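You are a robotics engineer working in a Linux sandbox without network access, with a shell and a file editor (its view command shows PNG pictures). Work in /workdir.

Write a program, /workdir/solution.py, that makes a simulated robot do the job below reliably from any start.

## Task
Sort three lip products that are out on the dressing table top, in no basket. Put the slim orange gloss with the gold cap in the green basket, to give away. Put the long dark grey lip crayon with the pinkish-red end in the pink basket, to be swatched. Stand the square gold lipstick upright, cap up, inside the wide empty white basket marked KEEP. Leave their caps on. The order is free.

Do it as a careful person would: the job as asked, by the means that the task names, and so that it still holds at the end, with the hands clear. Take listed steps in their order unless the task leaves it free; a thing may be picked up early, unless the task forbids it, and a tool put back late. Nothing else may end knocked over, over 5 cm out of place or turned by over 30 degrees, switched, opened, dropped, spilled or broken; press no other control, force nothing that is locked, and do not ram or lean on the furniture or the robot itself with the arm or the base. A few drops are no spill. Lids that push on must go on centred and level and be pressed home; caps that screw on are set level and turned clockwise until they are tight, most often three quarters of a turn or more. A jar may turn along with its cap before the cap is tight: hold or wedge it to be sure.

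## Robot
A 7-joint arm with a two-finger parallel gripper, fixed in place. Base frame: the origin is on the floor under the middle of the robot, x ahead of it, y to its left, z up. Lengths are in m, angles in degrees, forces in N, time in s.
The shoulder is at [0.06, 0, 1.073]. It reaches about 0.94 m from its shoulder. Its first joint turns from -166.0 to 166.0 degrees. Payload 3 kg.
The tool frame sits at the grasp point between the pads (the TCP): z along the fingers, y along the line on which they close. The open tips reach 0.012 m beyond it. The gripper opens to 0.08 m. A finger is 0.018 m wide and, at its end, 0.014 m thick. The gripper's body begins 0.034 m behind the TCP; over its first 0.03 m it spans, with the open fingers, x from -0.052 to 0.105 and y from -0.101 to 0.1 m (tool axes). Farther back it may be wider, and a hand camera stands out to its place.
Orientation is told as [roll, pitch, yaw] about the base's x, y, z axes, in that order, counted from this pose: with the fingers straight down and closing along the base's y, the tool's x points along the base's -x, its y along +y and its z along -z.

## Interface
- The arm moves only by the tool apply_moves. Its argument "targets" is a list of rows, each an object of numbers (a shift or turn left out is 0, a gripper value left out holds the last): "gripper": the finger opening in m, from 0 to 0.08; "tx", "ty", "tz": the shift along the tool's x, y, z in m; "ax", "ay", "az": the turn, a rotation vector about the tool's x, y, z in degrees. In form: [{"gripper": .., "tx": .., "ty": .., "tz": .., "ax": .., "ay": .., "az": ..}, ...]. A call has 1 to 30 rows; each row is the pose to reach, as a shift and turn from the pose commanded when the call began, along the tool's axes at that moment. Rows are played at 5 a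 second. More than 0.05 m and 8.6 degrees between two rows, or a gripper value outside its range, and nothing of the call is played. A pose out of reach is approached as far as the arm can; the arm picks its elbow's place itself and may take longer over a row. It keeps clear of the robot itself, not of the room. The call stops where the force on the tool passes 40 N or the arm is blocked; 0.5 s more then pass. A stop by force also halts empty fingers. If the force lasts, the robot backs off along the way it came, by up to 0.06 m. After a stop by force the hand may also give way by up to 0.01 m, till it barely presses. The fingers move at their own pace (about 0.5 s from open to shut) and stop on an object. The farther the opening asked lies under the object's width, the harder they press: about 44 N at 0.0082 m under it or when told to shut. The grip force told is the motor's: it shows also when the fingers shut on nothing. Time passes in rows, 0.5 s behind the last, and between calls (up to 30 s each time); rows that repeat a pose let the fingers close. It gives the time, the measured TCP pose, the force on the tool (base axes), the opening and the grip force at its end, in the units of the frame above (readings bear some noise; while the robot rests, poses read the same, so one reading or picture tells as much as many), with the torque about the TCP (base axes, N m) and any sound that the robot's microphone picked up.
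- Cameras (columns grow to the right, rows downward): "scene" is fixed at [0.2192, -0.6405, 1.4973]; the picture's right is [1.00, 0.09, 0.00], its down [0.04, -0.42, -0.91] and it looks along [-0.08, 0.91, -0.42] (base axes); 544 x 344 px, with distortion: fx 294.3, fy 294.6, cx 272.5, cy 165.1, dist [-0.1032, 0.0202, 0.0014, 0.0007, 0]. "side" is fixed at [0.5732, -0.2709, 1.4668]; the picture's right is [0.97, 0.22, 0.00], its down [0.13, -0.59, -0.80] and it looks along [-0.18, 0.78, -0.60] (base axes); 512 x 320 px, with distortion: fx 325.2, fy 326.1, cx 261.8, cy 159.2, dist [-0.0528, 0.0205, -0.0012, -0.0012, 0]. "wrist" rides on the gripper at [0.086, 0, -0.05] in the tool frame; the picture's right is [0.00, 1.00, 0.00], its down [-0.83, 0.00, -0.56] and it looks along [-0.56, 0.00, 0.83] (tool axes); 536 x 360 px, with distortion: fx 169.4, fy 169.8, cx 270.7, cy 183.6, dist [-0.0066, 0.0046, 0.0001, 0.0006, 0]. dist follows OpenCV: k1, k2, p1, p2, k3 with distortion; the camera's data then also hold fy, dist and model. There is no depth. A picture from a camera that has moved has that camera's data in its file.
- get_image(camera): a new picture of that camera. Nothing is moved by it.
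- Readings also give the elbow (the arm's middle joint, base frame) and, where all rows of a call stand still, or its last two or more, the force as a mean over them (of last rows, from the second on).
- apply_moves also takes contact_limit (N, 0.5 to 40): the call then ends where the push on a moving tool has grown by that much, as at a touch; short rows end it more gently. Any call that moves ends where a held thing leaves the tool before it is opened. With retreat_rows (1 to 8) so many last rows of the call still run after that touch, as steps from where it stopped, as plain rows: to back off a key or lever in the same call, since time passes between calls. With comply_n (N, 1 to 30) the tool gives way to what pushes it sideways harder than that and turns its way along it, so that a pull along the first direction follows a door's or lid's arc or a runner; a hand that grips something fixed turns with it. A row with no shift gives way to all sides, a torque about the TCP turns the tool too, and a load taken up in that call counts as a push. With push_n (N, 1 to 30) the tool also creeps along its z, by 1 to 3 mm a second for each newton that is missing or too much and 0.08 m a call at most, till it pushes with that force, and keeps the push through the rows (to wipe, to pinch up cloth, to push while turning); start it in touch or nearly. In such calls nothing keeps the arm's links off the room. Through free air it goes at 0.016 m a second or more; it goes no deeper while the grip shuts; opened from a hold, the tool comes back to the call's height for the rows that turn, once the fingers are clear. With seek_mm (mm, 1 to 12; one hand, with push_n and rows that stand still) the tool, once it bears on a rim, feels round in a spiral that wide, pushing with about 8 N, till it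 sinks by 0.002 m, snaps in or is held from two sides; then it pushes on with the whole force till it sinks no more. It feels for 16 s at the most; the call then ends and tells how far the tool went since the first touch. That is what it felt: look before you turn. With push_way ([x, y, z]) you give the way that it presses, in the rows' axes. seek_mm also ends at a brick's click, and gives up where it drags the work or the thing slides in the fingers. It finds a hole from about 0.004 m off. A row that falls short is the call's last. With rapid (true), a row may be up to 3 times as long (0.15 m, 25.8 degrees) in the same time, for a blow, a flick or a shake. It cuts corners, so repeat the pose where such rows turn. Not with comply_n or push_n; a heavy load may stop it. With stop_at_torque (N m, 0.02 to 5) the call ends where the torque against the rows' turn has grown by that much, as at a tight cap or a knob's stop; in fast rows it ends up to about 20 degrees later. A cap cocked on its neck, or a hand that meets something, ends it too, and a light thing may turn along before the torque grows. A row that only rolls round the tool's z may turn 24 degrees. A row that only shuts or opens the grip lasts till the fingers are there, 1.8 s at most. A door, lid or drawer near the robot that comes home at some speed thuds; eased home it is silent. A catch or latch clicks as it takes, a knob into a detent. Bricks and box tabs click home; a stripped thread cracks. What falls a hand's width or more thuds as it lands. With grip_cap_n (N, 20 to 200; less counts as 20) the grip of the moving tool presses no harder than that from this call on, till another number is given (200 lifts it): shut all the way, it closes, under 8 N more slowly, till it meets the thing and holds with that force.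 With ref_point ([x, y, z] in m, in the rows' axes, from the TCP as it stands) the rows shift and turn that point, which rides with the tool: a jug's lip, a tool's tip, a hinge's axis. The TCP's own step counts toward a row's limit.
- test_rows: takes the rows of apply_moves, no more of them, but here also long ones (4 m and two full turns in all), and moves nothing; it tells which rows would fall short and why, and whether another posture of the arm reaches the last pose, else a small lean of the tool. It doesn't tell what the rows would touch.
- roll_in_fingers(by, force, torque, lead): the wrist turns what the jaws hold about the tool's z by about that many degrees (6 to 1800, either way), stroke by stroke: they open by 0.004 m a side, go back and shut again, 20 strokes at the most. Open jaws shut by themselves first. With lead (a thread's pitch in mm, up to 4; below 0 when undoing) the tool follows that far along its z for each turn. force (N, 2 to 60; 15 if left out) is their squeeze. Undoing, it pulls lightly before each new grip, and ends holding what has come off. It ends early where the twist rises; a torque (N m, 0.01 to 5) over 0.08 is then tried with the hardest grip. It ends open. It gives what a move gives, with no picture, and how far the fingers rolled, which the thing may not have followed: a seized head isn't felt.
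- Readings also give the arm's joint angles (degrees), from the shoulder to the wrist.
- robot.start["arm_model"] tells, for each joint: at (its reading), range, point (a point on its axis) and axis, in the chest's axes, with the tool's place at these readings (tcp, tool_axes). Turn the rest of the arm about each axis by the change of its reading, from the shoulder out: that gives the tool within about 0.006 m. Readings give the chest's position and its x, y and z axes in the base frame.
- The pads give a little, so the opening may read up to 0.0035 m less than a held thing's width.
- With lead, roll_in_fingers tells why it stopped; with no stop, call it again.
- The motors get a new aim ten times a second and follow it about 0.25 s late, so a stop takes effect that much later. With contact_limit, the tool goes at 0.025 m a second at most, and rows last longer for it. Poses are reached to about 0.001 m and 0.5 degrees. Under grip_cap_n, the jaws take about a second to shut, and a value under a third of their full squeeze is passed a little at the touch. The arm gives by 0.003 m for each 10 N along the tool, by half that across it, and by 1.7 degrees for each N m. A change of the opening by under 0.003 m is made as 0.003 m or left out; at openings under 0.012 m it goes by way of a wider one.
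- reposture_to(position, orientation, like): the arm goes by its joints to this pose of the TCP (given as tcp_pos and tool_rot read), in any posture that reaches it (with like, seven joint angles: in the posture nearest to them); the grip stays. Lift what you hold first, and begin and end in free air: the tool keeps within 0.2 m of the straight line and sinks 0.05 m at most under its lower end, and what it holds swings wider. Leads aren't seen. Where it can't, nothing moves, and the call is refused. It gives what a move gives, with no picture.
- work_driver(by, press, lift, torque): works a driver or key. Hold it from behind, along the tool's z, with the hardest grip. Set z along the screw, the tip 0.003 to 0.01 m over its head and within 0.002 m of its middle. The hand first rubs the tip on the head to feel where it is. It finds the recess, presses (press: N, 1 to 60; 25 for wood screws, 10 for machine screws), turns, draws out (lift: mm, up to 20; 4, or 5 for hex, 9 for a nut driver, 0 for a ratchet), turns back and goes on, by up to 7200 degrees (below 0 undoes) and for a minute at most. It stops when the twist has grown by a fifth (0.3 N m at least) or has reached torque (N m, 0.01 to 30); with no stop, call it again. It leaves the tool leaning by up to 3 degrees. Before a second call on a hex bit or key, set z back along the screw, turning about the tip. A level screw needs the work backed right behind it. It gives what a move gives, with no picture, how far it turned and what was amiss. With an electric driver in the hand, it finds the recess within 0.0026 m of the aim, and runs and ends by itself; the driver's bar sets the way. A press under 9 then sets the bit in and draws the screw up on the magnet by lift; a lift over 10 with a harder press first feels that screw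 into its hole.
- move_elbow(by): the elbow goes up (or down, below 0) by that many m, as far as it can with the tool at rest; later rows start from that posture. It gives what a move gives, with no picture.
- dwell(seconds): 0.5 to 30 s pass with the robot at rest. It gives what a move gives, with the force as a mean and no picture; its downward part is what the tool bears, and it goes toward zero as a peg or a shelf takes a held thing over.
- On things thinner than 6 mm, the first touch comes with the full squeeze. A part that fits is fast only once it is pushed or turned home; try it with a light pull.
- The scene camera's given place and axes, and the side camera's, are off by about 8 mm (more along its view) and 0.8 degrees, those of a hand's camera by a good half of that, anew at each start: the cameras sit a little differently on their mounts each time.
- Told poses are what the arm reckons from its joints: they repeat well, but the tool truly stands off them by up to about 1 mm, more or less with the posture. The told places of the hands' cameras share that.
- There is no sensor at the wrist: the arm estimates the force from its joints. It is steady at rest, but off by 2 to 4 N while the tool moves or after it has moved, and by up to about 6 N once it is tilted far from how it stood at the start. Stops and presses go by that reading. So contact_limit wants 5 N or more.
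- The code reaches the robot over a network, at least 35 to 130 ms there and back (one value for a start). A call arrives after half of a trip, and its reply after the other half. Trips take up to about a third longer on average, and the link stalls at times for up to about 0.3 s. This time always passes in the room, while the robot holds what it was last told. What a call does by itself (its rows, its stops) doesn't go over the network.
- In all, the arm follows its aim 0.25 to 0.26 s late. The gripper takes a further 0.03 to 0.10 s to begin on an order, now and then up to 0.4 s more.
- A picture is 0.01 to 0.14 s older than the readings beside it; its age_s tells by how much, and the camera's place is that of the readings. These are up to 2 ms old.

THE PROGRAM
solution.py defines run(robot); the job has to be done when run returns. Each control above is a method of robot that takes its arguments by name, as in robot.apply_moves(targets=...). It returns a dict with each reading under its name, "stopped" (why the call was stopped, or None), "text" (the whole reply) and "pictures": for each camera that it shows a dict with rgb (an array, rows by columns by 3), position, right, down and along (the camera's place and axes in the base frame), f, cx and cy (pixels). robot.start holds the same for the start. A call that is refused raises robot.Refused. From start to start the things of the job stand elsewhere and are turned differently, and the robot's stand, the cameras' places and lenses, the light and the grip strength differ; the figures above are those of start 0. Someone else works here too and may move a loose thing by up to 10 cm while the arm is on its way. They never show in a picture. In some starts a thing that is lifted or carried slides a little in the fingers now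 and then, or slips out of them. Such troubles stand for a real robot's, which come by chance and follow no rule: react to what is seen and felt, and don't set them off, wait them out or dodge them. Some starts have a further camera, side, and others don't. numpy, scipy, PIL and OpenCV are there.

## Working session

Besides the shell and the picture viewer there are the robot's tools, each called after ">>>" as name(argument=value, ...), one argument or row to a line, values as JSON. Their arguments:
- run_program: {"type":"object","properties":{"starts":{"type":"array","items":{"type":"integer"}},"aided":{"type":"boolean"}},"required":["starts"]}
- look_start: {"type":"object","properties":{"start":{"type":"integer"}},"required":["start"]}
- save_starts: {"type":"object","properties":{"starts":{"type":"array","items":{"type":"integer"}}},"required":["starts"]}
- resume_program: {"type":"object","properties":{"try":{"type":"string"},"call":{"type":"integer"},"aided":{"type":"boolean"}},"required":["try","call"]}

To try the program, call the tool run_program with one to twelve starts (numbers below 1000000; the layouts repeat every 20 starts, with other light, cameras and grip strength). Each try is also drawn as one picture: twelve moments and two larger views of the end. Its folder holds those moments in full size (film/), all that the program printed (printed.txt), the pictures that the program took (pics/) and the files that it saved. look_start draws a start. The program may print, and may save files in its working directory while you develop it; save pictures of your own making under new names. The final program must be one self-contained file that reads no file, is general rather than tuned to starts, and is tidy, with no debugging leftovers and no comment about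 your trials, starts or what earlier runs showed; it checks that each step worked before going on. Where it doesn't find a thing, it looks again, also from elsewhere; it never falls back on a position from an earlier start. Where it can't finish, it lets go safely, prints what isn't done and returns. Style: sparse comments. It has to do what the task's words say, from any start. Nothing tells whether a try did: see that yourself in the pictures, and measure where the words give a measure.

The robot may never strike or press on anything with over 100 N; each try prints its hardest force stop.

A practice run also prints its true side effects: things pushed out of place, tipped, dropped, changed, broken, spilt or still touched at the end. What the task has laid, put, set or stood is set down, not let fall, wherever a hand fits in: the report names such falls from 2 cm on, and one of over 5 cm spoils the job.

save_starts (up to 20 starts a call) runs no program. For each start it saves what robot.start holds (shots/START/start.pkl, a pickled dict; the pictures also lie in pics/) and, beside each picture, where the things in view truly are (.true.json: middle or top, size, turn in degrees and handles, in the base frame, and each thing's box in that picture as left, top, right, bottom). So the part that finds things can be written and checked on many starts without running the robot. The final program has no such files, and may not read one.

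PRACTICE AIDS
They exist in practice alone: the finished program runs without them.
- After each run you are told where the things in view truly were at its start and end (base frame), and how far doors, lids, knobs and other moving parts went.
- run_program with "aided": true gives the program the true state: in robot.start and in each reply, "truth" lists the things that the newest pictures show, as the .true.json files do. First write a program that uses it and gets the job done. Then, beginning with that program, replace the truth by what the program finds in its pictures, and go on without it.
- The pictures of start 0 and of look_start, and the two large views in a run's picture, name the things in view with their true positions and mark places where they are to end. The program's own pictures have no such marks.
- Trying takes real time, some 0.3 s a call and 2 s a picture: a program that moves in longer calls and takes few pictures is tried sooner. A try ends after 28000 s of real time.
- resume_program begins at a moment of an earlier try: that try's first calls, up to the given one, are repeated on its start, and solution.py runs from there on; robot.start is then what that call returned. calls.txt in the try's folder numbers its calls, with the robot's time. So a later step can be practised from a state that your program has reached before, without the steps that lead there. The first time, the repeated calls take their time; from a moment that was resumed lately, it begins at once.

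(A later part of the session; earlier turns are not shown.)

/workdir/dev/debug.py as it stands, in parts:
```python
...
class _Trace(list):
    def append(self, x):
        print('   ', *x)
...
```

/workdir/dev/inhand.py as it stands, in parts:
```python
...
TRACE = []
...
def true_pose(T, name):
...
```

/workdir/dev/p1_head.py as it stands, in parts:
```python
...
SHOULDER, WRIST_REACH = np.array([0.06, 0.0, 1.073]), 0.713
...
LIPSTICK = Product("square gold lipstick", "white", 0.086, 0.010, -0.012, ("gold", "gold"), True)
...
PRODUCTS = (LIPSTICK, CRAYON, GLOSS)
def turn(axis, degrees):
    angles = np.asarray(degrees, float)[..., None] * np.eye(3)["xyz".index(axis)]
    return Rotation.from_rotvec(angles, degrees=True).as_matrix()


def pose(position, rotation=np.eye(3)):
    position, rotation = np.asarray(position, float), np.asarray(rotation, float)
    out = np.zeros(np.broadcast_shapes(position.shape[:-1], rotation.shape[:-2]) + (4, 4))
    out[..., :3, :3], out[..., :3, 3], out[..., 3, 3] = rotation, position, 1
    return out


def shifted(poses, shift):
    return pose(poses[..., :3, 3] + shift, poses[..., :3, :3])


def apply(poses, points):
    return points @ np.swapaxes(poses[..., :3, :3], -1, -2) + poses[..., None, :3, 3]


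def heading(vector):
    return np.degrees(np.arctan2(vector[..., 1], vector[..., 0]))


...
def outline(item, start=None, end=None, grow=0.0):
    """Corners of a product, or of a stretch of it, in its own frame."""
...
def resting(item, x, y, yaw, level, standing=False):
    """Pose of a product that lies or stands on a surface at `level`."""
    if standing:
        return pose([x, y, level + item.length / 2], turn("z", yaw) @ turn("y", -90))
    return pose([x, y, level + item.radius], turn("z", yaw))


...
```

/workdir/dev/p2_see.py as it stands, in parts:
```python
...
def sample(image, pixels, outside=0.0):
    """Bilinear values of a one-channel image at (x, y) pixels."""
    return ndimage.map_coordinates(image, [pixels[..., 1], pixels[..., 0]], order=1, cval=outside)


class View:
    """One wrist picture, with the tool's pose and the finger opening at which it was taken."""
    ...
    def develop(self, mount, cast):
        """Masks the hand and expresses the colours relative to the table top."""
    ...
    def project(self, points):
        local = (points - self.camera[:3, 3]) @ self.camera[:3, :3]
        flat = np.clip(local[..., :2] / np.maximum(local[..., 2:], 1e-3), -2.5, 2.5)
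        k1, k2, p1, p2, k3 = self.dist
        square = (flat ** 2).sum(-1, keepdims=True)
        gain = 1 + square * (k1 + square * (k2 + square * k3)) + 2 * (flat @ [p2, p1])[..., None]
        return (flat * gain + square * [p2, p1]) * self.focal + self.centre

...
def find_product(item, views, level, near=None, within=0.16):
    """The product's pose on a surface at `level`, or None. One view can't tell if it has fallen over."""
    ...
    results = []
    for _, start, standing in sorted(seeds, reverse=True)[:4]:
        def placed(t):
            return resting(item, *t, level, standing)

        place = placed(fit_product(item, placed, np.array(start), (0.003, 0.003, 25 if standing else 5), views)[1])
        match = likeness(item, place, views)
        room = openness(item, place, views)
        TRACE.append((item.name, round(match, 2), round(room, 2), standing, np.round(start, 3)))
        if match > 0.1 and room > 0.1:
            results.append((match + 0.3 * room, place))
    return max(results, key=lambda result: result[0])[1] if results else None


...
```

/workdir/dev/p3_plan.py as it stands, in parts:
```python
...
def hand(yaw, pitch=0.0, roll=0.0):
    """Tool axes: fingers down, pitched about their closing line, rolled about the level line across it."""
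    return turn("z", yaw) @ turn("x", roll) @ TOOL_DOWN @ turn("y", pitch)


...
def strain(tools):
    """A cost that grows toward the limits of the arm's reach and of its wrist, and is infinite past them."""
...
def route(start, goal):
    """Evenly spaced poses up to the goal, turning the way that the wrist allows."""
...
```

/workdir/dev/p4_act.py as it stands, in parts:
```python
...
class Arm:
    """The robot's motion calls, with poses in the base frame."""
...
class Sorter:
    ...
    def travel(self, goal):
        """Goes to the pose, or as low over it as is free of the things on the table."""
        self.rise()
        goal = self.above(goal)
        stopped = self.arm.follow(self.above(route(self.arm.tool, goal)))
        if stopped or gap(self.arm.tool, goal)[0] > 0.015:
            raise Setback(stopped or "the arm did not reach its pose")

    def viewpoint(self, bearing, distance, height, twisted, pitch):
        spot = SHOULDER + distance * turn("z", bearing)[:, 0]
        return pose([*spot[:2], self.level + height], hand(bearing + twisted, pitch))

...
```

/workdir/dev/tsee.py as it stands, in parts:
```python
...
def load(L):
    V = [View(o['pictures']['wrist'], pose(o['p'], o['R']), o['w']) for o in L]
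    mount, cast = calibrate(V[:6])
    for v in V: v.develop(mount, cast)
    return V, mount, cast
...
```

```bash
cd /workdir; cat dev/tplan.py; python3 dev/tplan.py 2>&1 | cut -c1-220
```

```text
import sys, time, json, glob
TRACE = []
exec(''.join(open(f'dev/{p}.py').read() for p in ('p1_head', 'p2_see', 'p3_plan')))
np.set_printoptions(precision=3, suppress=True, linewidth=220)
def layout(s):
    T = json.load(open('dev/layouts.json'))[str(s)]
    B = {c: pose([*T[n].get('centre', T[n].get('top'))[:2], .75], turn('z', T[n]['yaw'] + (90 if 0 else 0))) for c, n in (('green', 'give away basket'), ('pink', 'to swatch basket'), ('white', 'keep basket'))}
    P = {LIPSTICK: resting(LIPSTICK, *T['square lipstick']['centre'][:2], T['square lipstick']['yaw'], .75, True)}
    for it, k, off in ((GLOSS, 'lip gloss', 0.01425), (CRAYON, 'lip crayon', 0.002)):
        t = T[k]; a = np.radians(t['yaw'] + 90); P[it] = resting(it, t['centre'][0] + off*np.cos(a), t['centre'][1] + off*np.sin(a), np.degrees(a), .75)
    return B, P
def obstacles(B, P, skip):
    out = [np.c_[(p := apply(b, rim_points(c, 0.008)[0])), np.full(len(p), RIM_RADIUS)] for c, b in B.items()]
    return np.vstack(out + [spheres(i, p, 0.008) for i, p in P.items() if i is not skip])
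def desc(t):
    roll = np.degrees(np.arcsin(t[2, 1])); w = way_down(t)
    return 'tw%4.0f p%4.0f r%4.0f z%.4f' % (twist(t), np.degrees(np.arctan2(-w @ t[:3, 0], w @ t[:3, 2])), roll, t[2, 3])
if __name__ == '__main__':
  for s in (map(int, sys.argv[1:]) if sys.argv[1:] else range(20)):
    try: B, P = layout(s)
    except KeyError: continue
    for it in PRODUCTS:
        t0 = time.time(); O = obstacles(B, P, it)
        g = plan(it, P[it], B[it.basket], .75, O, np.eye(4))
        if g is None: print(s, it.name, 'NO PLAN'); continue
        held = np.linalg.inv(g.tool) @ P[it]; r = release(it, held, B[it.basket], O, np.eye(4))
        end = r.tool @ held
        print('%2d %-8s G %.1f %s o%.3f s%6.3f | R %.1f %s fall %.4f slope %3.0f at %s %.1fs' % (s, it.name.split()[-1], g.cost, desc(g.tool), g.opening, np.linalg.inv(held)[0, 3], r.cost, desc(r.tool), end[2, 3] - .752 - (it.length/2 if it.upright else it.radius), np.degrees(np.arcsin(min(1, end[2, 0]))), (np.linalg.inv(B[it.basket]) @ end)[:2, 3], time.time() - t0), flush=True)
        P[it] = end
 0 lipstick G 0.8 tw  78 p  -9 r   0 z0.8110 o0.052 s 0.018 | R 1.0 tw  22 p  -9 r   0 z0.8130 fall 0.0000 slope  90 at [ 0.035 -0.02 ] 0.2s
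 0 crayon   G 10.4 tw -20 p -28 r  -4 z0.7683 o0.036 s-0.024 | R 8.5 tw  27 p -16 r   0 z0.7876 fall 0.0126 slope -12 at [-0.042  0.   ] 1.6s
 0 gloss    G 1.2 tw -29 p -18 r   0 z0.7647 o0.037 s-0.000 | R 9.8 tw  -8 p   0 r   0 z0.7836 fall 0.0173 slope -18 at [0. 0.] 4.7s
 1 lipstick G 1.0 tw  79 p -18 r   0 z0.8110 o0.052 s 0.018 | R 1.5 tw   7 p -18 r   0 z0.8130 fall 0.0000 slope  90 at [ 0.035 -0.04 ] 0.3s
 1 crayon   G 1.1 tw -18 p -18 r   0 z0.7647 o0.036 s-0.000 | R 10.4 tw 129 p   0 r   0 z0.7848 fall 0.0185 slope -18 at [0.028 0.   ] 2.2s
 1 gloss    G 5.1 tw -28 p -18 r   4 z0.7669 o0.037 s-0.000 | R 8.3 tw   3 p   0 r   0 z0.7836 fall 0.0151 slope -18 at [0. 0.] 2.9s
 2 lipstick G 1.0 tw  88 p -18 r   0 z0.8110 o0.052 s 0.018 | R 1.3 tw  12 p -18 r   0 z0.8130 fall -0.0000 slope  90 at [-0.   -0.04] 0.3s
 2 crayon   G 1.1 tw -10 p -18 r   0 z0.7647 o0.036 s-0.000 | R 9.9 tw  67 p  -3 r   0 z0.7841 fall 0.0177 slope -15 at [0. 0.] 1.7s
 2 gloss    G 1.3 tw -20 p  18 r   0 z0.7647 o0.037 s 0.000 | R 9.9 tw 115 p   0 r   0 z0.7836 fall 0.0173 slope  18 at [ 0. -0.] 4.8s
 3 lipstick G 0.8 tw  78 p  -9 r   0 z0.8110 o0.052 s 0.018 | R 1.0 tw  20 p  -9 r   0 z0.8130 fall 0.0000 slope  90 at [ 0.   -0.02] 0.2s
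 3 crayon   G 1.2 tw -19 p  18 r   0 z0.7647 o0.036 s 0.000 | R 10.4 tw  95 p   3 r   0 z0.7841 fall 0.0177 slope  15 at [-0.  0.] 2.0s
 3 gloss    G 3.4 tw 151 p  28 r   0 z0.7653 o0.037 s-0.000 | R 10.3 tw 103 p   7 r   0 z0.7847 fall 0.0180 slope -21 at [0. 0.] 2.6s
 4 lipstick G 0.8 tw  83 p  -9 r   0 z0.8110 o0.052 s 0.018 | R 0.8 tw  23 p  -9 r   0 z0.8130 fall -0.0000 slope  90 at [ 0.   -0.02] 0.2s
 4 crayon   G 1.1 tw -15 p  18 r   0 z0.7647 o0.036 s 0.000 | R 9.8 tw  41 p   3 r   0 z0.7841 fall 0.0177 slope  15 at [0. 0.] 1.4s
 4 gloss    G 1.2 tw -26 p  18 r   0 z0.7647 o0.037 s 0.000 | R 9.7 tw  21 p   0 r   0 z0.7836 fall 0.0173 slope  18 at [ 0. -0.] 2.1s
 5 lipstick G 0.8 tw  78 p  -9 r   0 z0.8110 o0.052 s 0.018 | R 1.0 tw  20 p  -9 r   0 z0.8130 fall 0.0000 slope  90 at [ 0.   -0.02] 0.1s
 5 crayon   G 1.2 tw -19 p  18 r   0 z0.7647 o0.036 s 0.000 | R 9.8 tw  41 p   3 r   0 z0.7841 fall 0.0177 slope  15 at [0. 0.] 1.2s
 5 gloss    G 1.2 tw -29 p -18 r   0 z0.7647 o0.037 s-0.000 | R 10.0 tw -27 p   0 r   0 z0.7836 fall 0.0173 slope -18 at [ 0. -0.] 4.2s
 6 lipstick G 0.7 tw  82 p   0 r   0 z0.8112 o0.052 s 0.018 | R 0.6 tw  38 p   0 r   0 z0.8132 fall 0.0000 slope  90 at [-0. -0.] 0.2s
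 6 crayon   G 1.1 tw -17 p  18 r   0 z0.7647 o0.036 s 0.000 | R 9.8 tw  32 p   3 r   0 z0.7841 fall 0.0177 slope  15 at [0. 0.] 1.6s
 6 gloss    G 1.2 tw -28 p -18 r   0 z0.7647 o0.037 s-0.000 | R 9.8 tw  -6 p   0 r   0 z0.7836 fall 0.0173 slope -18 at [-0.  0.] 3.7s
 7 lipstick G 0.7 tw  82 p   0 r   0 z0.8112 o0.052 s 0.018 | R 0.6 tw  38 p   0 r   0 z0.8132 fall 0.0000 slope  90 at [-0. -0.] 0.2s
 7 crayon   G 1.1 tw -17 p -18 r   0 z0.7647 o0.036 s-0.000 | R 10.1 tw 115 p  -3 r   0 z0.7841 fall 0.0177 slope -15 at [-0.  0.] 3.1s
 7 gloss    G 1.2 tw -28 p -18 r   0 z0.7647 o0.037 s-0.000 | R 9.9 tw -17 p   0 r   0 z0.7836 fall 0.0173 slope -18 at [0. 0.] 5.0s
 8 lipstick G 1.0 tw  84 p -18 r   0 z0.8110 o0.052 s 0.018 | R 1.4 tw   9 p -18 r   0 z0.8130 fall 0.0000 slope  90 at [-0.   -0.04] 0.2s
 8 crayon   G 0.9 tw -14 p   9 r   0 z0.7638 o0.036 s 0.000 | R 11.6 tw  28 p  -6 r   0 z0.7847 fall 0.0191 slope  15 at [-0.042  0.   ] 1.0s
 8 gloss    G 1.2 tw -24 p -18 r   0 z0.7647 o0.037 s-0.000 | R 9.9 tw 111 p   0 r   0 z0.7836 fall 0.0173 slope -18 at [-0.  0.] 4.2s
 9 lipstick G 0.8 tw  88 p  -9 r   0 z0.8110 o0.052 s 0.018 | R 0.8 tw  27 p  -9 r   0 z0.8130 fall -0.0000 slope  90 at [0.   0.02] 0.1s
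 9 crayon   G 1.1 tw -10 p  18 r   0 z0.7647 o0.036 s 0.000 | R 10.3 tw  96 p   3 r   0 z0.7841 fall 0.0177 slope  15 at [0. 0.] 2.1s
 9 gloss    G 1.2 tw -20 p -18 r   0 z0.7647 o0.037 s 0.000 | R 9.6 tw  47 p   0 r   0 z0.7836 fall 0.0173 slope -18 at [0. 0.] 2.4s
10 lipstick G 1.0 tw  79 p -18 r   0 z0.8110 o0.052 s 0.018 | R 1.5 tw   7 p -18 r   0 z0.8130 fall 0.0000 slope  90 at [ 0.035 -0.04 ] 0.3s
10 crayon   G 10.7 tw -19 p -28 r  -4 z0.7687 o0.036 s-0.024 | R 15.5 tw -83 p -10 r  11 z0.7956 fall 0.0185 slope -18 at [-0.041  0.005] 1.1s
10 gloss    G 1.2 tw -28 p -18 r   0 z0.7647 o0.037 s 0.000 | R 9.7 tw  36 p   0 r   0 z0.7836 fall 0.0173 slope -18 at [ 0.018 -0.   ] 1.4s
11 lipstick G 1.0 tw  88 p -18 r   0 z0.8110 o0.052 s 0.018 | R 1.3 tw  12 p -18 r   0 z0.8130 fall -0.0000 slope  90 at [-0.   -0.04] 0.2s
11 crayon   G 1.1 tw -10 p  18 r   0 z0.7647 o0.036 s 0.000 | R 10.0 tw  34 p   0 r   0 z0.7848 fall 0.0185 slope  18 at [0.028 0.   ] 0.9s
11 gloss    G 1.2 tw -20 p -18 r   0 z0.7647 o0.037 s 0.000 | R 9.7 tw  16 p   0 r   0 z0.7836 fall 0.0173 slope -18 at [0. 0.] 2.1s
12 lipstick G 1.0 tw  88 p -18 r   0 z0.8110 o0.052 s 0.018 | R 1.3 tw  12 p -18 r   0 z0.8130 fall -0.0000 slope  90 at [-0.   -0.04] 0.2s
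12 crayon   G 1.1 tw -10 p -18 r   0 z0.7647 o0.036 s-0.000 | R 11.0 tw  32 p  -3 r   0 z0.7844 fall 0.0179 slope -15 at [-0.042  0.   ] 0.8s
12 gloss    G 1.2 tw -20 p -18 r   0 z0.7647 o0.037 s 0.000 | R 10.0 tw 121 p   0 r   0 z0.7836 fall 0.0173 slope -18 at [-0.  0.] 4.6s
13 lipstick G 0.8 tw  78 p  -9 r   0 z0.8110 o0.052 s 0.018 | R 1.0 tw  22 p  -9 r   0 z0.8130 fall 0.0000 slope  90 at [ 0.035 -0.02 ] 0.1s
13 crayon   G 10.4 tw -20 p -28 r  -4 z0.7683 o0.036 s-0.024 | R 8.5 tw  38 p -16 r   0 z0.7876 fall 0.0126 slope -12 at [-0.041  0.   ] 1.2s
13 gloss    G 1.2 tw -29 p -18 r   0 z0.7647 o0.037 s-0.000 | R 9.7 tw  70 p   0 r   0 z0.7836 fall 0.0173 slope -18 at [-0. -0.] 2.9s
14 lipstick G 0.7 tw  77 p   0 r   0 z0.8112 o0.052 s 0.018 | R 0.7 tw  49 p   0 r   0 z0.8132 fall 0.0000 slope  90 at [-0.   -0.02] 0.2s
14 crayon   G 10.4 tw -22 p -28 r  -4 z0.7683 o0.036 s-0.024 | R 14.6 tw  94 p -10 r -11 z0.7951 fall 0.0184 slope -18 at [ 0.014 -0.005] 1.4s
14 gloss    G 1.3 tw -31 p  18 r   0 z0.7647 o0.037 s 0.000 | R 9.7 tw  30 p   0 r   0 z0.7836 fall 0.0173 slope  18 at [0. 0.] 2.1s
15 lipstick G 0.7 tw  82 p   0 r   0 z0.8112 o0.052 s 0.018 | R 0.6 tw  38 p   0 r   0 z0.8132 fall 0.0000 slope  90 at [-0. -0.] 0.1s
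15 crayon   G 1.1 tw -17 p -18 r   0 z0.7647 o0.036 s 0.000 | R 9.8 tw  70 p  -3 r   0 z0.7841 fall 0.0177 slope -15 at [-0.  0.] 1.7s
15 gloss    G 7.5 tw -27 p  18 r   8 z0.7690 o0.037 s 0.000 | R 7.4 tw  50 p   3 r   0 z0.7840 fall 0.0133 slope  15 at [-0.018 -0.   ] 1.7s
16 lipstick G 0.7 tw  82 p   0 r   0 z0.8112 o0.052 s 0.018 | R 0.6 tw  38 p   0 r   0 z0.8132 fall 0.0000 slope  90 at [-0. -0.] 0.1s
16 crayon   G 1.1 tw -17 p  18 r   0 z0.7647 o0.036 s 0.000 | R 10.1 tw   5 p   0 r   0 z0.7848 fall 0.0185 slope  18 at [-0.041  0.   ] 1.2s
16 gloss    G 1.2 tw -28 p -18 r   0 z0.7647 o0.037 s-0.000 | R 9.8 tw  93 p   0 r   0 z0.7836 fall 0.0173 slope -18 at [0. 0.] 4.3s
17 lipstick G 0.7 tw  88 p   0 r   0 z0.8112 o0.052 s 0.018 | R 0.6 tw  42 p   0 r   0 z0.8132 fall 0.0000 slope  90 at [0. 0.] 0.1s
17 crayon   G 1.1 tw -12 p  18 r   0 z0.7647 o0.036 s 0.000 | R 9.9 tw  19 p   3 r   0 z0.7841 fall 0.0177 slope  15 at [0. 0.] 1.3s
17 gloss    G 1.2 tw -23 p -18 r   0 z0.7647 o0.037 s-0.000 | R 9.7 tw  61 p   0 r   0 z0.7836 fall 0.0173 slope -18 at [0. 0.] 3.2s
18 lipstick G 0.8 tw  88 p  -9 r   0 z0.8110 o0.052 s 0.018 | R 0.8 tw  27 p  -9 r   0 z0.8130 fall 0.0000 slope  90 at [ 0.   -0.02] 0.2s
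18 crayon   G 1.1 tw -11 p -18 r   0 z0.7647 o0.036 s-0.000 | R 10.1 tw -30 p  -3 r   0 z0.7841 fall 0.0177 slope -15 at [0. 0.] 2.8s
18 gloss    G 9.6 tw -22 p   9 r  11 z0.7685 o0.024 s-0.000 | R 8.8 tw  56 p  -9 r   0 z0.7855 fall 0.0153 slope  18 at [0.053 0.   ] 0.8s
19 lipstick G 0.8 tw  88 p  -9 r   0 z0.8110 o0.052 s 0.018 | R 0.8 tw  27 p  -9 r   0 z0.8130 fall 0.0000 slope  90 at [ 0.   -0.02] 0.1s
19 crayon   G 1.1 tw -11 p  18 r   0 z0.7647 o0.036 s 0.000 | R 9.9 tw  34 p   0 r   0 z0.7848 fall 0.0185 slope  18 at [-0.028  0.   ] 1.1s
19 gloss    G 1.2 tw -22 p -18 r   0 z0.7647 o0.037 s-0.000 | R 9.6 tw  46 p   0 r   0 z0.7836 fall 0.0173 slope -18 at [0. 0.] 3.1s
```

```bash
cd /workdir
cat > dev/plotlay.py <<'E'
import json, numpy as np, cv2
L = json.load(open('dev/layouts.json'))
print({k: list(v.keys()) for k, v in list(L.items())[:1]})
tiles = []
for s in range(20):
    T = L[str(s)]; im = np.full((300, 360, 3), 255, 'u1')
    px = lambda p: (int((p[0] + 0.25) * 280), int(300 - (p[1] - 0.05) * 280))
    for n, t in T.items():
        c = t.get('centre', t.get('top')); sz = t.get('size')
        if c is None or sz is None or c[2] < 0.745 or 'cap' in n: continue
        col = {'give away basket': (0, 160, 0), 'to swatch basket': (200, 100, 255), 'keep basket': (255, 0, 0), 'square lipstick': (0, 180, 220), 'lip crayon': (0, 0, 0), 'lip gloss': (0, 100, 255)}.get(n, (170, 170, 170))
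        a = np.radians(t.get('yaw', 0)); R = np.array([[np.cos(a), -np.sin(a)], [np.sin(a), np.cos(a)]])
        h = np.array(sz[:2]) / 2
        if t.get('tilt') == 90: h = np.array([sz[0], sz[2]]) / 2
        pts = np.array([px(np.array(c[:2]) + R @ (h * k)) for k in ((1, 1), (1, -1), (-1, -1), (-1, 1))])
        cv2.polylines(im, [pts], True, col, 1)
    g = lambda n: T[n].get('centre', T[n].get('top'))
    for a, b in (('square lipstick', 'keep basket'), ('lip crayon', 'to swatch basket'), ('lip gloss', 'give away basket')):
        cv2.line(im, px(g(a)), px(g(b)), (0, 0, 255), 1)
    cv2.circle(im, px((0.06, 0)), 4, (0, 0, 0), -1); cv2.putText(im, str(s), (5, 290), 0, 0.6, (0, 0, 0), 1)
    tiles.append(im)
cv2.imwrite('pics/lay.png', np.vstack([np.hstack(tiles[i:i + 5]) for i in range(0, 20, 5)]))
E
python3 dev/plotlay.py | cut -c1-900
```

```text
{'0': ['lip gloss', 'lip crayon', 'to swatch basket', 'square lipstick', 'keep basket', 'give away basket', 'square lipstick cap', 'lip crayon cap', 'cooler door', 'right unit top drawer', 'parcel scale tare button', 'desk calendar', 'lip gloss wand cap', 'parcel scale', 'round liquid lipstick wand cap', 'round liquid lipstick', 'swatch tile', 'lipstick carton flap', 'lipstick carton', 'clear-topped lipstick cap', 'cosmetics cooler', 'right unit second drawer', 'make-up removing sponge', 'make-up remover spray trigger', 'lipstick twist barrel', 'round lip stain', 'square lip stain wand cap', 'patterned lip stain']}
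```

View /workdir/pics/lay.png

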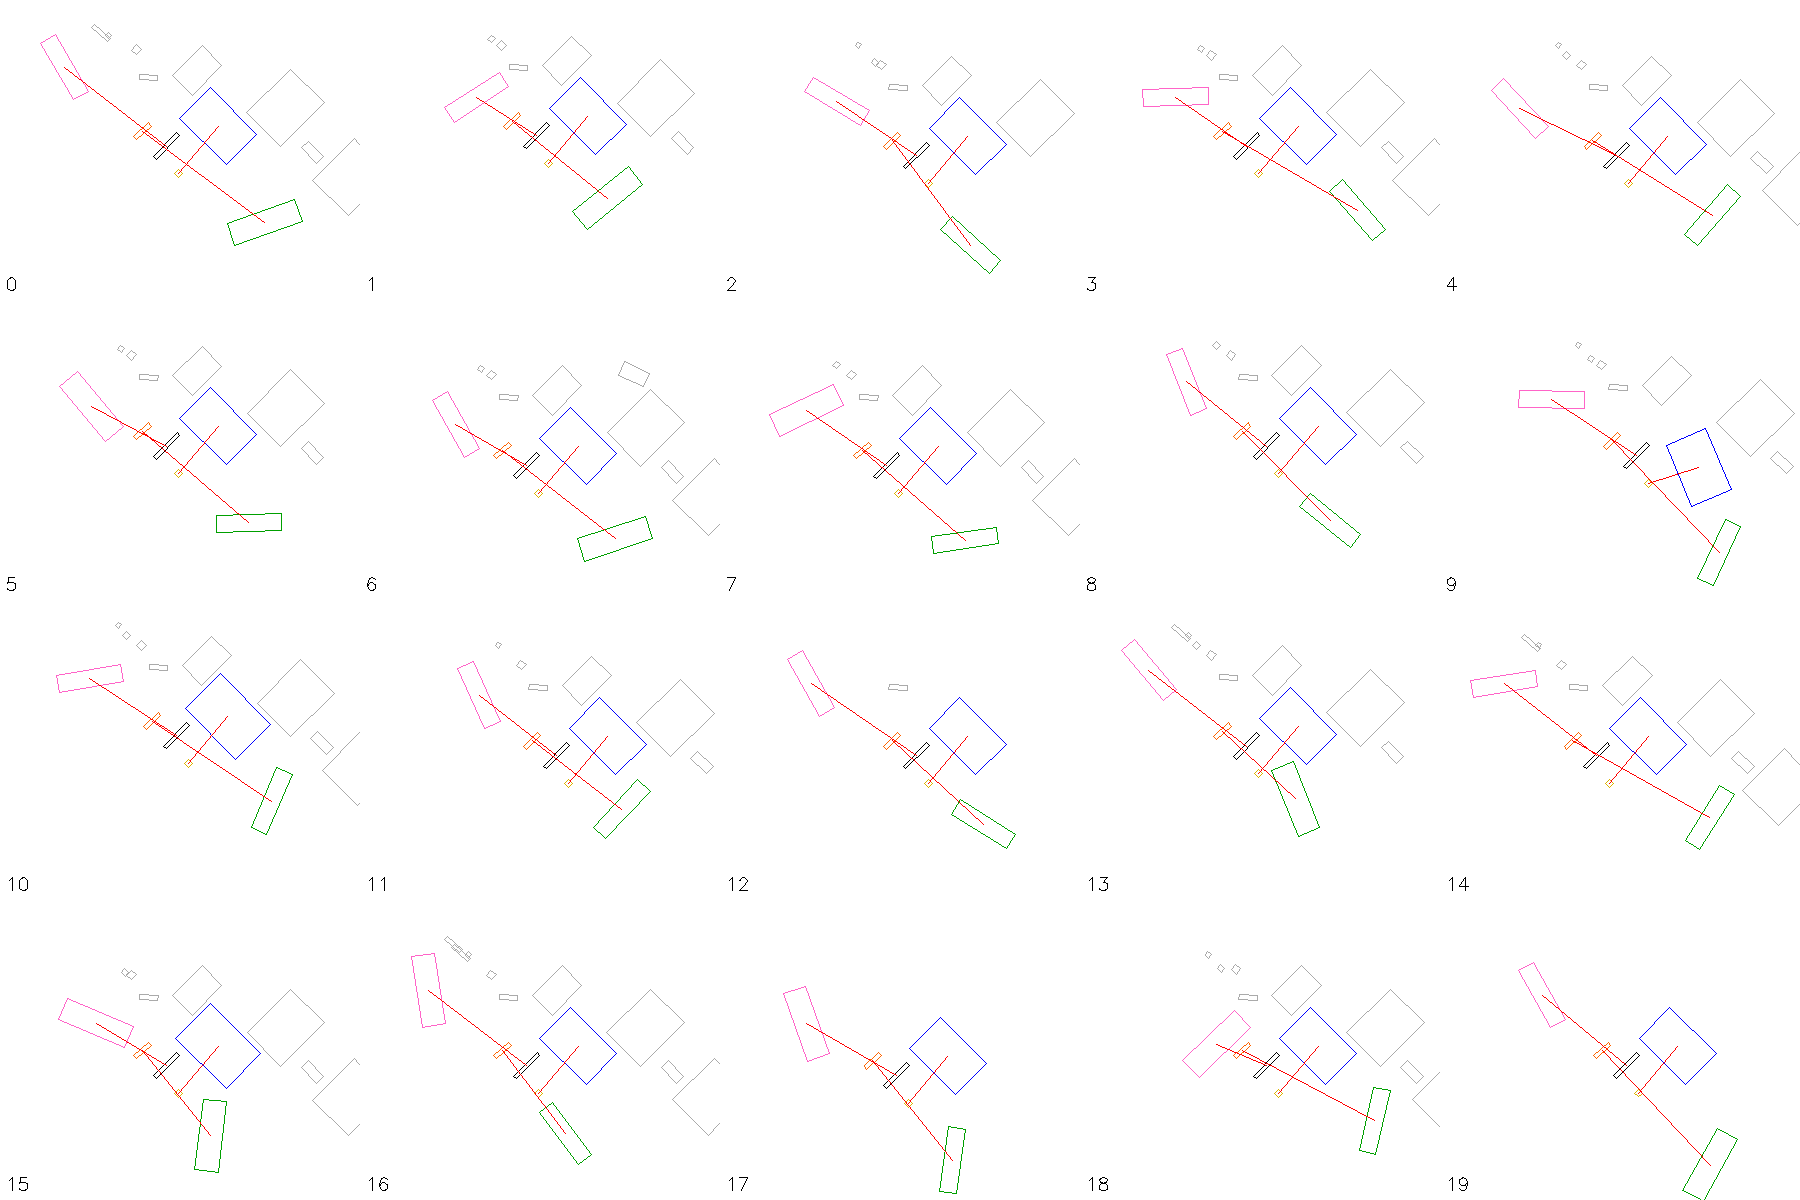

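```bash
cd /workdir; for r in runs/009_* runs/010_* runs/012_*; do echo "$(basename $r): $(awk '/>> deliver/{exit} /TRUE/{print}' $r/trace.txt | tr '\n' ';' | cut -c1-250)"; done; ls runs/012_start58; cat runs/012_start58/printed.txt | head -20
```

```text
009_start40: 
010_start41: 
010_start42: 
010_start43: 
010_start44: 
010_start45: 
010_start46: 
010_start47: 
010_start48: 
010_start49: 
010_start50: 
010_start54: 
010_start58: 
012_start41: 
012_start43: 
012_start47: 
012_start49: 
012_start50: 
012_start58: 
calls.txt
film
film.png
log.pkl
pics
printed.txt
solution.py
trace.txt
The orange gloss: stopped in row 4: the held thing left the tool; the commanded pose is now the measured one.  cpu 46
```

```bash
cd /workdir; cat > dev/tseam.py <<'E'
import sys; sys.path.insert(0,'dev')
from inhand import *
def seam(item, place, view):
    toward = apply(np.linalg.inv(place), view.camera[None, :3, 3])[0]
    k = 1 + np.argmax(np.abs(toward[1:]))
    along, across = np.meshgrid(item.split + np.arange(-0.006, 0.0061, 0.0005), np.linspace(-0.005, 0.005, 7))
    points = along[..., None] * np.eye(3)[0] + across[..., None] * np.eye(3)[3 - k] + np.sign(toward[k]) * item.radius * np.eye(3)[k]
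    profile = sample(view.colour[0], view.project(apply(place, points.reshape(-1, 3)).reshape(points.shape))).mean(0)
    return np.abs(profile[4:-4] - (profile[:-8] + profile[8:]) / 2).max()
np.set_printoptions(precision=2)
for f in sorted(glob.glob('runs/%s/log.pkl' % sys.argv[1])):
    D = pickle.load(open(f, 'rb')); out = []
    for k, o in enumerate(D['log'][:11]):
        if k < 6 or o['T']['square lipstick']['tilt'] > 1: continue
        t = o['T']['square lipstick']; c, ax = true_pose(o['T'], LIPSTICK.name)
        place = resting(LIPSTICK, c[0], c[1], t['yaw'], c[2] - 0.043, True)
        v = View(o['picture'], o['tool'], o['width']).develop(*D['calibration'])
        d = np.linalg.norm(v.camera[:3, 3] - c)
        if d > 0.25: continue
        out.append('%d d%.2f %.3f/%.3f' % (k, d, seam(LIPSTICK, place, v), seam(LIPSTICK, place @ pose([0, 0, 0], turn('z', 180)), v)))
    print(f.split('/')[1][-2:], ' | '.join(out))
E
python3 dev/tseam.py '01[02]_*'
```

```text
41 6 d0.14 0.063/0.006 | 7 d0.19 0.003/0.002 | 8 d0.19 0.027/0.003 | 9 d0.14 0.137/0.005 | 10 d0.10 0.251/0.015
42 6 d0.14 0.080/0.007 | 7 d0.10 0.247/0.014 | 8 d0.22 0.069/0.009 | 9 d0.23 0.028/0.004
43 6 d0.15 0.047/0.006 | 7 d0.10 0.082/0.006 | 8 d0.21 0.008/0.006 | 9 d0.21 0.002/0.005
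44 6 d0.15 0.024/0.011 | 7 d0.10 0.111/0.017 | 8 d0.20 0.016/0.013 | 9 d0.21 0.005/0.005
45 6 d0.14 0.054/0.002 | 7 d0.10 0.182/0.010 | 8 d0.21 0.020/0.002 | 9 d0.20 0.013/0.004
46 6 d0.15 0.004/0.006 | 7 d0.11 0.109/0.008 | 8 d0.19 0.002/0.004 | 9 d0.19 0.009/0.002
47 6 d0.15 0.051/0.002 | 7 d0.10 0.430/0.007 | 8 d0.18 0.021/0.003 | 9 d0.19 0.019/0.003
48 6 d0.13 0.057/0.006 | 7 d0.09 0.077/0.018 | 8 d0.21 0.030/0.003 | 9 d0.22 0.023/0.003
49 6 d0.15 0.027/0.013 | 7 d0.19 0.004/0.003 | 8 d0.19 0.055/0.003 | 9 d0.15 0.074/0.009 | 10 d0.11 0.193/0.016
50 6 d0.14 0.011/0.005 | 7 d0.19 0.005/0.002 | 8 d0.19 0.004/0.001 | 9 d0.14 0.033/0.004 | 10 d0.10 0.060/0.013
54 6 d0.15 0.057/0.003 | 7 d0.10 0.311/0.008 | 8 d0.19 0.022/0.001 | 9 d0.19 0.052/0.004 | 10 d0.23 0.000/0.000
58 6 d0.16 0.048/0.006 | 7 d0.11 0.179/0.018 | 8 d0.21 0.008/0.007 | 9 d0.22 0.014/0.010
41 6 d0.14 0.131/0.004 | 7 d0.11 0.266/0.011 | 8 d0.24 0.055/0.005 | 9 d0.23 0.086/0.005
43 6 d0.15 0.019/0.005 | 7 d0.11 0.213/0.005 | 8 d0.21 0.022/0.003 | 9 d0.21 0.003/0.003
47 6 d0.15 0.091/0.002
49 6 d0.15 0.024/0.005 | 7 d0.12 0.086/0.009 | 10 d0.14 0.303/0.018
50 6 d0.14 0.014/0.005 | 7 d0.10 0.139/0.019 | 8 d0.23 0.014/0.009 | 9 d0.23 0.013/0.003
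58 6 d0.16 0.123/0.007 | 7 d0.12 0.246/0.007 | 8 d0.21 0.031/0.005 | 9 d0.22 0.006/0.003
```

```bash
cd /workdir; cat > dev/exp_reach.py <<'E'

def run(robot):
    arm = Arm(robot)
    s = Sorter(robot)
    s.travel(s.viewpoint(50, 0.62, 0.2, 30, 0))
    arm = s.arm
    shown = 0
    for name, xyz, pitch in (("pick near", (0.39, 0.45, 0.765), 45), ("pick near", (0.39, 0.45, 0.765), -45), ("pick far", (0.45, 0.58, 0.765), 45), ("pick far", (0.45, 0.58, 0.765), -45),
                             ("keep", (0.53, 0.66, 0.825), 45), ("keep", (0.53, 0.66, 0.825), -45)):
        line = []
        for tw in range(-120, 211, 30):
            goal = pose(xyz, hand(heading(np.array(xyz) - SHOULDER) + tw, pitch))
            top = shifted(goal, [0, 0, 0.91 - xyz[2]])
            poses = np.concatenate([route(arm.tool, top)[::-2][::-1], route(top, goal)])
            local = np.linalg.inv(arm.tool) @ poses
            values = np.c_[local[:, :3, 3], Rotation.from_matrix(local[:, :3, :3]).as_rotvec(degrees=True)]
            rows = [dict(zip(("tx", "ty", "tz", "ax", "ay", "az"), row)) for row in values.tolist()]
            o = robot.test_rows(targets=rows)
            short = 'would fall short' in o
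            if short and shown < 3:
                shown += 1; print(o['text'][:400])
            line.append("%d:%s/%.1f" % (tw, "X" if short else "ok", strain(goal)))
        cam = apply(goal, np.array([[0.1, 0, -0.05]]))[0, 2] - xyz[2]
        print(name, pitch, "cam dz %.2f" % cam, " ".join(line))
E
cat dev/p1_head.py dev/p2_see.py dev/p3_plan.py dev/p4_act.py dev/exp_reach.py | grep -v TRACE > solution.py; python3 -c "import solution"
```

```text
(no output)
```

>>> run_program(
  starts=[40],
)

```text
start 40: the program ran to its end; ended at 14 s after 73 calls; force stops 0; side effects: none; picture: runs/013_start40/film.png
truly, at the start (base frame, m): lip gloss middle [0.259, 0.653, 0.757], turned -47.0 degrees; give away basket top [0.696, 0.327, 0.752], turned 19.0 degrees; lip crayon middle [0.345, 0.6, 0.757], turned -45.0 degrees; to swatch basket top [-0.019, 0.881, 0.752], turned 120.0 degrees; square lipstick middle [0.389, 0.502, 0.765], turned -45.0 degrees; keep basket top [0.529, 0.671, 0.752], turned -45.0 degrees; square lipstick cap middle [0.389, 0.502, 0.809], turned -45.0 degrees; lip gloss wand cap middle [0.274, 0.667, 0.757], turned -47.0 degrees; lip crayon cap middle [0.373, 0.628, 0.757], turned -45.0 degrees
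truly, at the end (base frame, m): lip gloss middle [0.259, 0.653, 0.757], turned -47.0 degrees; give away basket top [0.696, 0.327, 0.752], turned 19.0 degrees; lip crayon middle [0.345, 0.6, 0.757], turned -45.0 degrees; to swatch basket top [-0.019, 0.881, 0.752], turned 120.0 degrees; square lipstick middle [0.389, 0.502, 0.765], turned -45.0 degrees; keep basket top [0.529, 0.671, 0.752], turned -45.0 degrees; square lipstick cap middle [0.389, 0.502, 0.809], turned -45.0 degrees; lip crayon cap middle [0.373, 0.628, 0.757], turned -45.0 degrees; keep basket middle [0.529, 0.671, 0.778], turned -45.0 degrees; lip gloss wand cap middle [0.274, 0.667, 0.757], turned -47.0 degrees; give away basket middle [0.696, 0.327, 0.778], turned 19.0 degrees; parcel scale tare button middle [0.749, 0.636, 0.769], slid to -0.0 (shut 0.0, open 0.002); round liquid lipstick wand cap middle [0.302, 0.843, 0.758], turned -94.0 degrees; swatch tile middle [0.454, 0.869, 0.753], turned 45.0 degrees; parcel scale middle [0.77, 0.736, 0.759], turned -45.0 degrees
truly, parts that move: parcel scale tare button slides from 0 (shut) to 2 (open) mm: -0 at the start, -0 to -0 on the way, -0 at the end
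pick near 45 cam dz 0.11 -120:ok/inf -90:ok/2.3 -60:ok/1.8 -30:ok/1.5 0:ok/1.3 30:ok/1.2 60:ok/1.2 90:ok/1.3 120:ok/1.5 150:ok/1.8 180:ok/2.3 210:ok/inf
would fall short: row 22 (row 22: joint 2, 7 at its end (1 is at the shoulder); short by 0.03 m and 1.0 degrees; another posture of the arm reaches the last pose)
pick near -45 cam dz -0.04 -120:ok/inf -90:ok/2.3 -60:ok/1.8 -30:ok/1.5 0:ok/1.3 30:ok/1.2 60:ok/1.2 90:ok/1.3 120:ok/1.5 150:ok/1.8 180:ok/2.3 210:X/inf
would fall short: row 7, 8, 9, 10, 11, 12, 13 (row 7: the arm is stretched; short by 0.013 m and 8.0 degrees; no clear posture reaches the last pose from here; it does with the tool turned by [23.0, -12.0, -15.0] degrees about the base axes)
would fall short: row 4, 5, 6, 7, 8, 9, 10 (row 4: the arm is stretched; short by 0.007 m and 3.0 degrees; no clear posture reaches the last pose from here)
pick far 45 cam dz 0.11 -120:ok/inf -90:ok/2.3 -60:ok/inf -30:X/inf 0:X/inf 30:X/inf 60:ok/inf 90:ok/1.3 120:ok/1.5 150:ok/1.8 180:ok/2.3 210:ok/inf
pick far -45 cam dz -0.04 -120:ok/inf -90:ok/2.3 -60:ok/1.8 -30:ok/1.5 0:ok/1.3 30:ok/1.2 60:ok/1.2 90:ok/1.3 120:ok/inf 150:X/inf 180:X/inf 210:X/inf
keep 45 cam dz 0.11 -120:ok/inf -90:X/inf -60:X/inf -30:X/inf 0:X/inf 30:X/inf 60:X/inf 90:X/inf 120:ok/1.5 150:ok/1.8 180:ok/2.3 210:X/inf
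keep -45 cam dz -0.04 -120:X/inf -90:X/inf -60:ok/1.8 -30:ok/1.5 0:ok/1.3 30:ok/1.2 60:ok/1.2 90:X/inf 120:X/inf 150:X/inf 180:X/inf 210:X/inf
```

```bash
cd /workdir; cat > dev/tlook.py <<'E'
import sys; sys.path.insert(0,'dev')
from inhand import *
import inhand
np.set_printoptions(precision=3)
src = open('dev/p2_see.py').read().replace("TRACE.append((item.name, round(match, 2), round(room, 2), standing, np.round(start, 3)))", "TRACE.append((match, room, place))")
exec(src, inhand.__dict__)
for f in sorted(glob.glob('runs/%s/log.pkl' % sys.argv[1])):
    D = pickle.load(open(f, 'rb')); out = []
    views = [View(o['picture'], o['tool'], o['width']).develop(*D['calibration']) for o in D['log'][:6]]
    T = D['log'][5]['T']
    for it in PRODUCTS:
        c, ax = true_pose(T, it.name)
        TRACE.clear(); inhand.find_product(it, views, 0.75); true = max([t[:2] for t in TRACE if np.linalg.norm(t[2][:3, 3] - c) < 0.02], default=(0, 0))
        vs = [View(o['picture'], o['tool'], o['width']).develop(*D['calibration']) for o in D['log'][:6]]
        place = resting(it, c[0], c[1], heading(ax) if not it.upright else 45, 0.75, it.upright)
        for v in vs:
            hull = cv2.convexHull(v.project(apply(place, outline(it, grow=0.006))).round().astype('i4'))
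            for ch in v.colour: cv2.fillConvexPoly(ch, hull, 0)
        TRACE.clear(); inhand.find_product(it, vs, 0.75)
        false = sorted(TRACE, key=lambda t: -t[0])[:2]
        out.append('%s %.2f/%.2f vs %s' % (it.name.split()[-1][:2], *true, ' '.join('%.2f/%.2f@%.2f,%.2f' % (t[0], t[1], *t[2][:2, 3]) for t in false)))
    print(f.split('/')[1][-2:], ' | '.join(out), flush=True)
E
python3 dev/tlook.py '010_*'; for n in lipstick crayon gloss; do echo $n; for r in runs/010_* runs/012_*; do awk -v n=$n '/^>> /{m=$2} /picture/{if(best!="")printf "%s:%s ", substr(bm,1,1), best; best=""} $0 ~ "^    [a-z ]*" n " -?[0-9]" {for(i=1;i<=NF;i++) if($i==n){v=$(i+1); r=$(i+2)}; if(best==""||v+0>bv){bv=v+0; best=v"/"r; bm=m}} END{if(best!="")printf "%s:%s ", substr(bm,1,1), best}' $r/trace.txt; done | tr ' ' '\n' | sort -t: -k1,1 -k2,2n | awk -F: '{c[$1]++; if(c[$1]<=7) printf "%s ", $0}'; echo; done
```

```text
41 li 0.76/1.00 vs 0.64/-0.31@-0.39,0.87 0.40/0.25@-0.34,0.86 | cr 0.61/1.00 vs 0.01/0.87@-0.22,0.95 -0.10/0.97@0.37,0.88 | gl 0.62/1.01 vs -0.24/0.37@0.11,0.62 -0.27/0.39@0.12,0.62
42 li 0.68/0.88 vs -0.01/0.11@-0.32,0.86 -0.11/0.47@-0.34,0.72 | cr 0.52/0.95 vs 0.32/0.72@-0.17,0.88 -0.06/0.90@0.44,0.81 | gl 0.59/1.00 vs -0.32/0.45@0.13,0.62 -0.37/0.29@0.07,0.57
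43 li 0.77/0.99 vs 0.67/-0.40@-0.42,0.84 0.10/0.37@-0.45,0.76 | cr 0.47/0.98 vs -0.04/0.94@0.34,0.84 -0.04/0.94@0.34,0.84 | gl 0.59/0.99 vs 0.00/0.00@1.61,2.94 -0.18/0.30@0.08,0.58
44 li 0.62/0.99 vs 0.72/-0.55@-0.38,0.80 -0.06/0.36@-0.39,0.72 | cr 0.44/0.93 vs -0.07/0.93@0.37,0.80 -0.07/0.93@0.37,0.80 | gl 0.43/1.00 vs 0.00/1.00@-0.19,1.53 -0.35/0.46@0.10,0.56
45 li 0.77/0.98 vs 0.71/-0.40@-0.41,0.84 0.31/0.31@-0.45,0.76 | cr 0.45/0.98 vs -0.06/0.96@0.33,0.84 -0.08/1.00@0.32,0.85 | gl 0.51/1.01 vs -0.29/0.38@-0.44,0.92 -0.36/0.30@0.07,0.58
46 li 0.62/0.99 vs 0.19/0.20@-0.40,0.84 0.00/0.37@-0.43,0.69 | cr 0.47/0.96 vs 0.46/0.09@0.18,0.94 -0.03/0.95@0.34,0.77 | gl 0.50/1.00 vs 0.44/-0.01@0.12,1.02 0.44/-0.01@0.12,1.02
47 li 0.67/0.99 vs 0.69/-0.45@-0.42,0.81 0.68/-0.49@-0.42,0.81 | cr 0.59/0.96 vs 0.64/-0.10@0.19,0.94 0.02/0.95@0.34,0.77 | gl 0.56/1.00 vs 0.39/-0.05@0.13,1.01 0.22/-0.25@0.15,1.01
48 li 0.68/0.98 vs 0.66/-0.43@-0.35,0.84 0.38/0.14@-0.30,0.83 | cr 0.62/0.94 vs 0.07/0.87@-0.19,0.91 -0.10/0.92@0.41,0.84 | gl 0.50/1.00 vs -0.42/0.63@0.14,0.62 -0.44/0.36@0.13,0.57
49 li 0.75/0.91 vs 0.77/-0.40@-0.34,0.84 0.53/0.03@-0.29,0.81 | cr 0.57/0.94 vs 0.01/0.91@0.45,0.81 0.01/0.91@0.45,0.81 | gl 0.58/1.00 vs -0.26/0.33@0.13,0.61 -0.29/0.24@0.13,0.58
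50 li 0.72/1.00 vs 0.74/-0.36@-0.39,0.87 0.15/0.09@-0.34,0.83 | cr 0.53/1.00 vs -0.22/0.96@0.37,0.88 -0.22/0.96@0.37,0.88 | gl 0.52/1.00 vs -0.33/0.34@0.12,0.60 -0.36/0.52@0.13,0.63
54 li 0.69/0.98 vs 0.67/-0.46@-0.45,0.84 0.10/0.06@-0.41,0.85 | cr 0.49/0.97 vs 0.60/0.01@0.14,0.98 -0.10/0.95@0.30,0.80 | gl 0.49/1.00 vs 0.31/-0.07@0.09,1.05 0.30/-0.06@0.09,1.05
58 li 0.72/0.90 vs 0.26/-0.23@-0.35,0.73 0.05/0.06@-0.33,0.83 | cr 0.64/0.95 vs -0.05/0.90@0.41,0.77 -0.05/0.90@0.41,0.77 | gl 0.59/1.00 vs 0.48/0.01@0.21,1.01 0.27/-0.37@0.24,0.99
lipstick
r:0.52/0.94 r:0.55/0.96 r:0.62/0.9 r:0.63/0.95 r:0.64/0.92 r:0.64/0.92 r:0.68/0.95 s:0.43/0.99 s:0.45/0.99 s:0.48/0.98 s:0.52/0.97 s:0.53/0.92 s:0.54/0.91 s:0.54/0.92 t:0.42/0.91 t:0.43/0.91 t:0.45/0.9 t:0.48/0.82 t:0.48/0.89 t:0.49/0.8 t:0.49/0.89 
crayon
r:0.28/0.91 r:0.32/0.9 r:0.75/0.94 r:0.78/1.0 r:0.79/1.0 r:0.8/0.94 r:0.81/1.0 s:0.43/0.97 s:0.46/0.97 s:0.47/0.93 s:0.5/0.98 s:0.5/0.98 s:0.51/0.94 s:0.51/0.95 t:0.77/1.0 t:0.79/1.0 t:0.8/1.0 t:0.8/1.0 t:0.8/1.0 t:0.81/1.0 t:0.82/1.0 
gloss
r:0.33/0.7 r:0.38/0.7 r:0.42/0.65 r:0.47/0.62 r:0.49/0.74 r:0.54/0.79 r:0.55/0.7 s:0.46/1.01 s:0.49/1.0 s:0.5/1.0 s:0.51/1.0 s:0.52/1.0 s:0.54/1.0 s:0.54/1.0 t:0.39/0.99 t:0.59/1.0 t:0.61/1.0 t:0.63/0.99 t:0.63/0.99 t:0.66/0.99 t:0.67/0.99 <string>:166: RuntimeWarning: invalid value encountered in sqrt
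```

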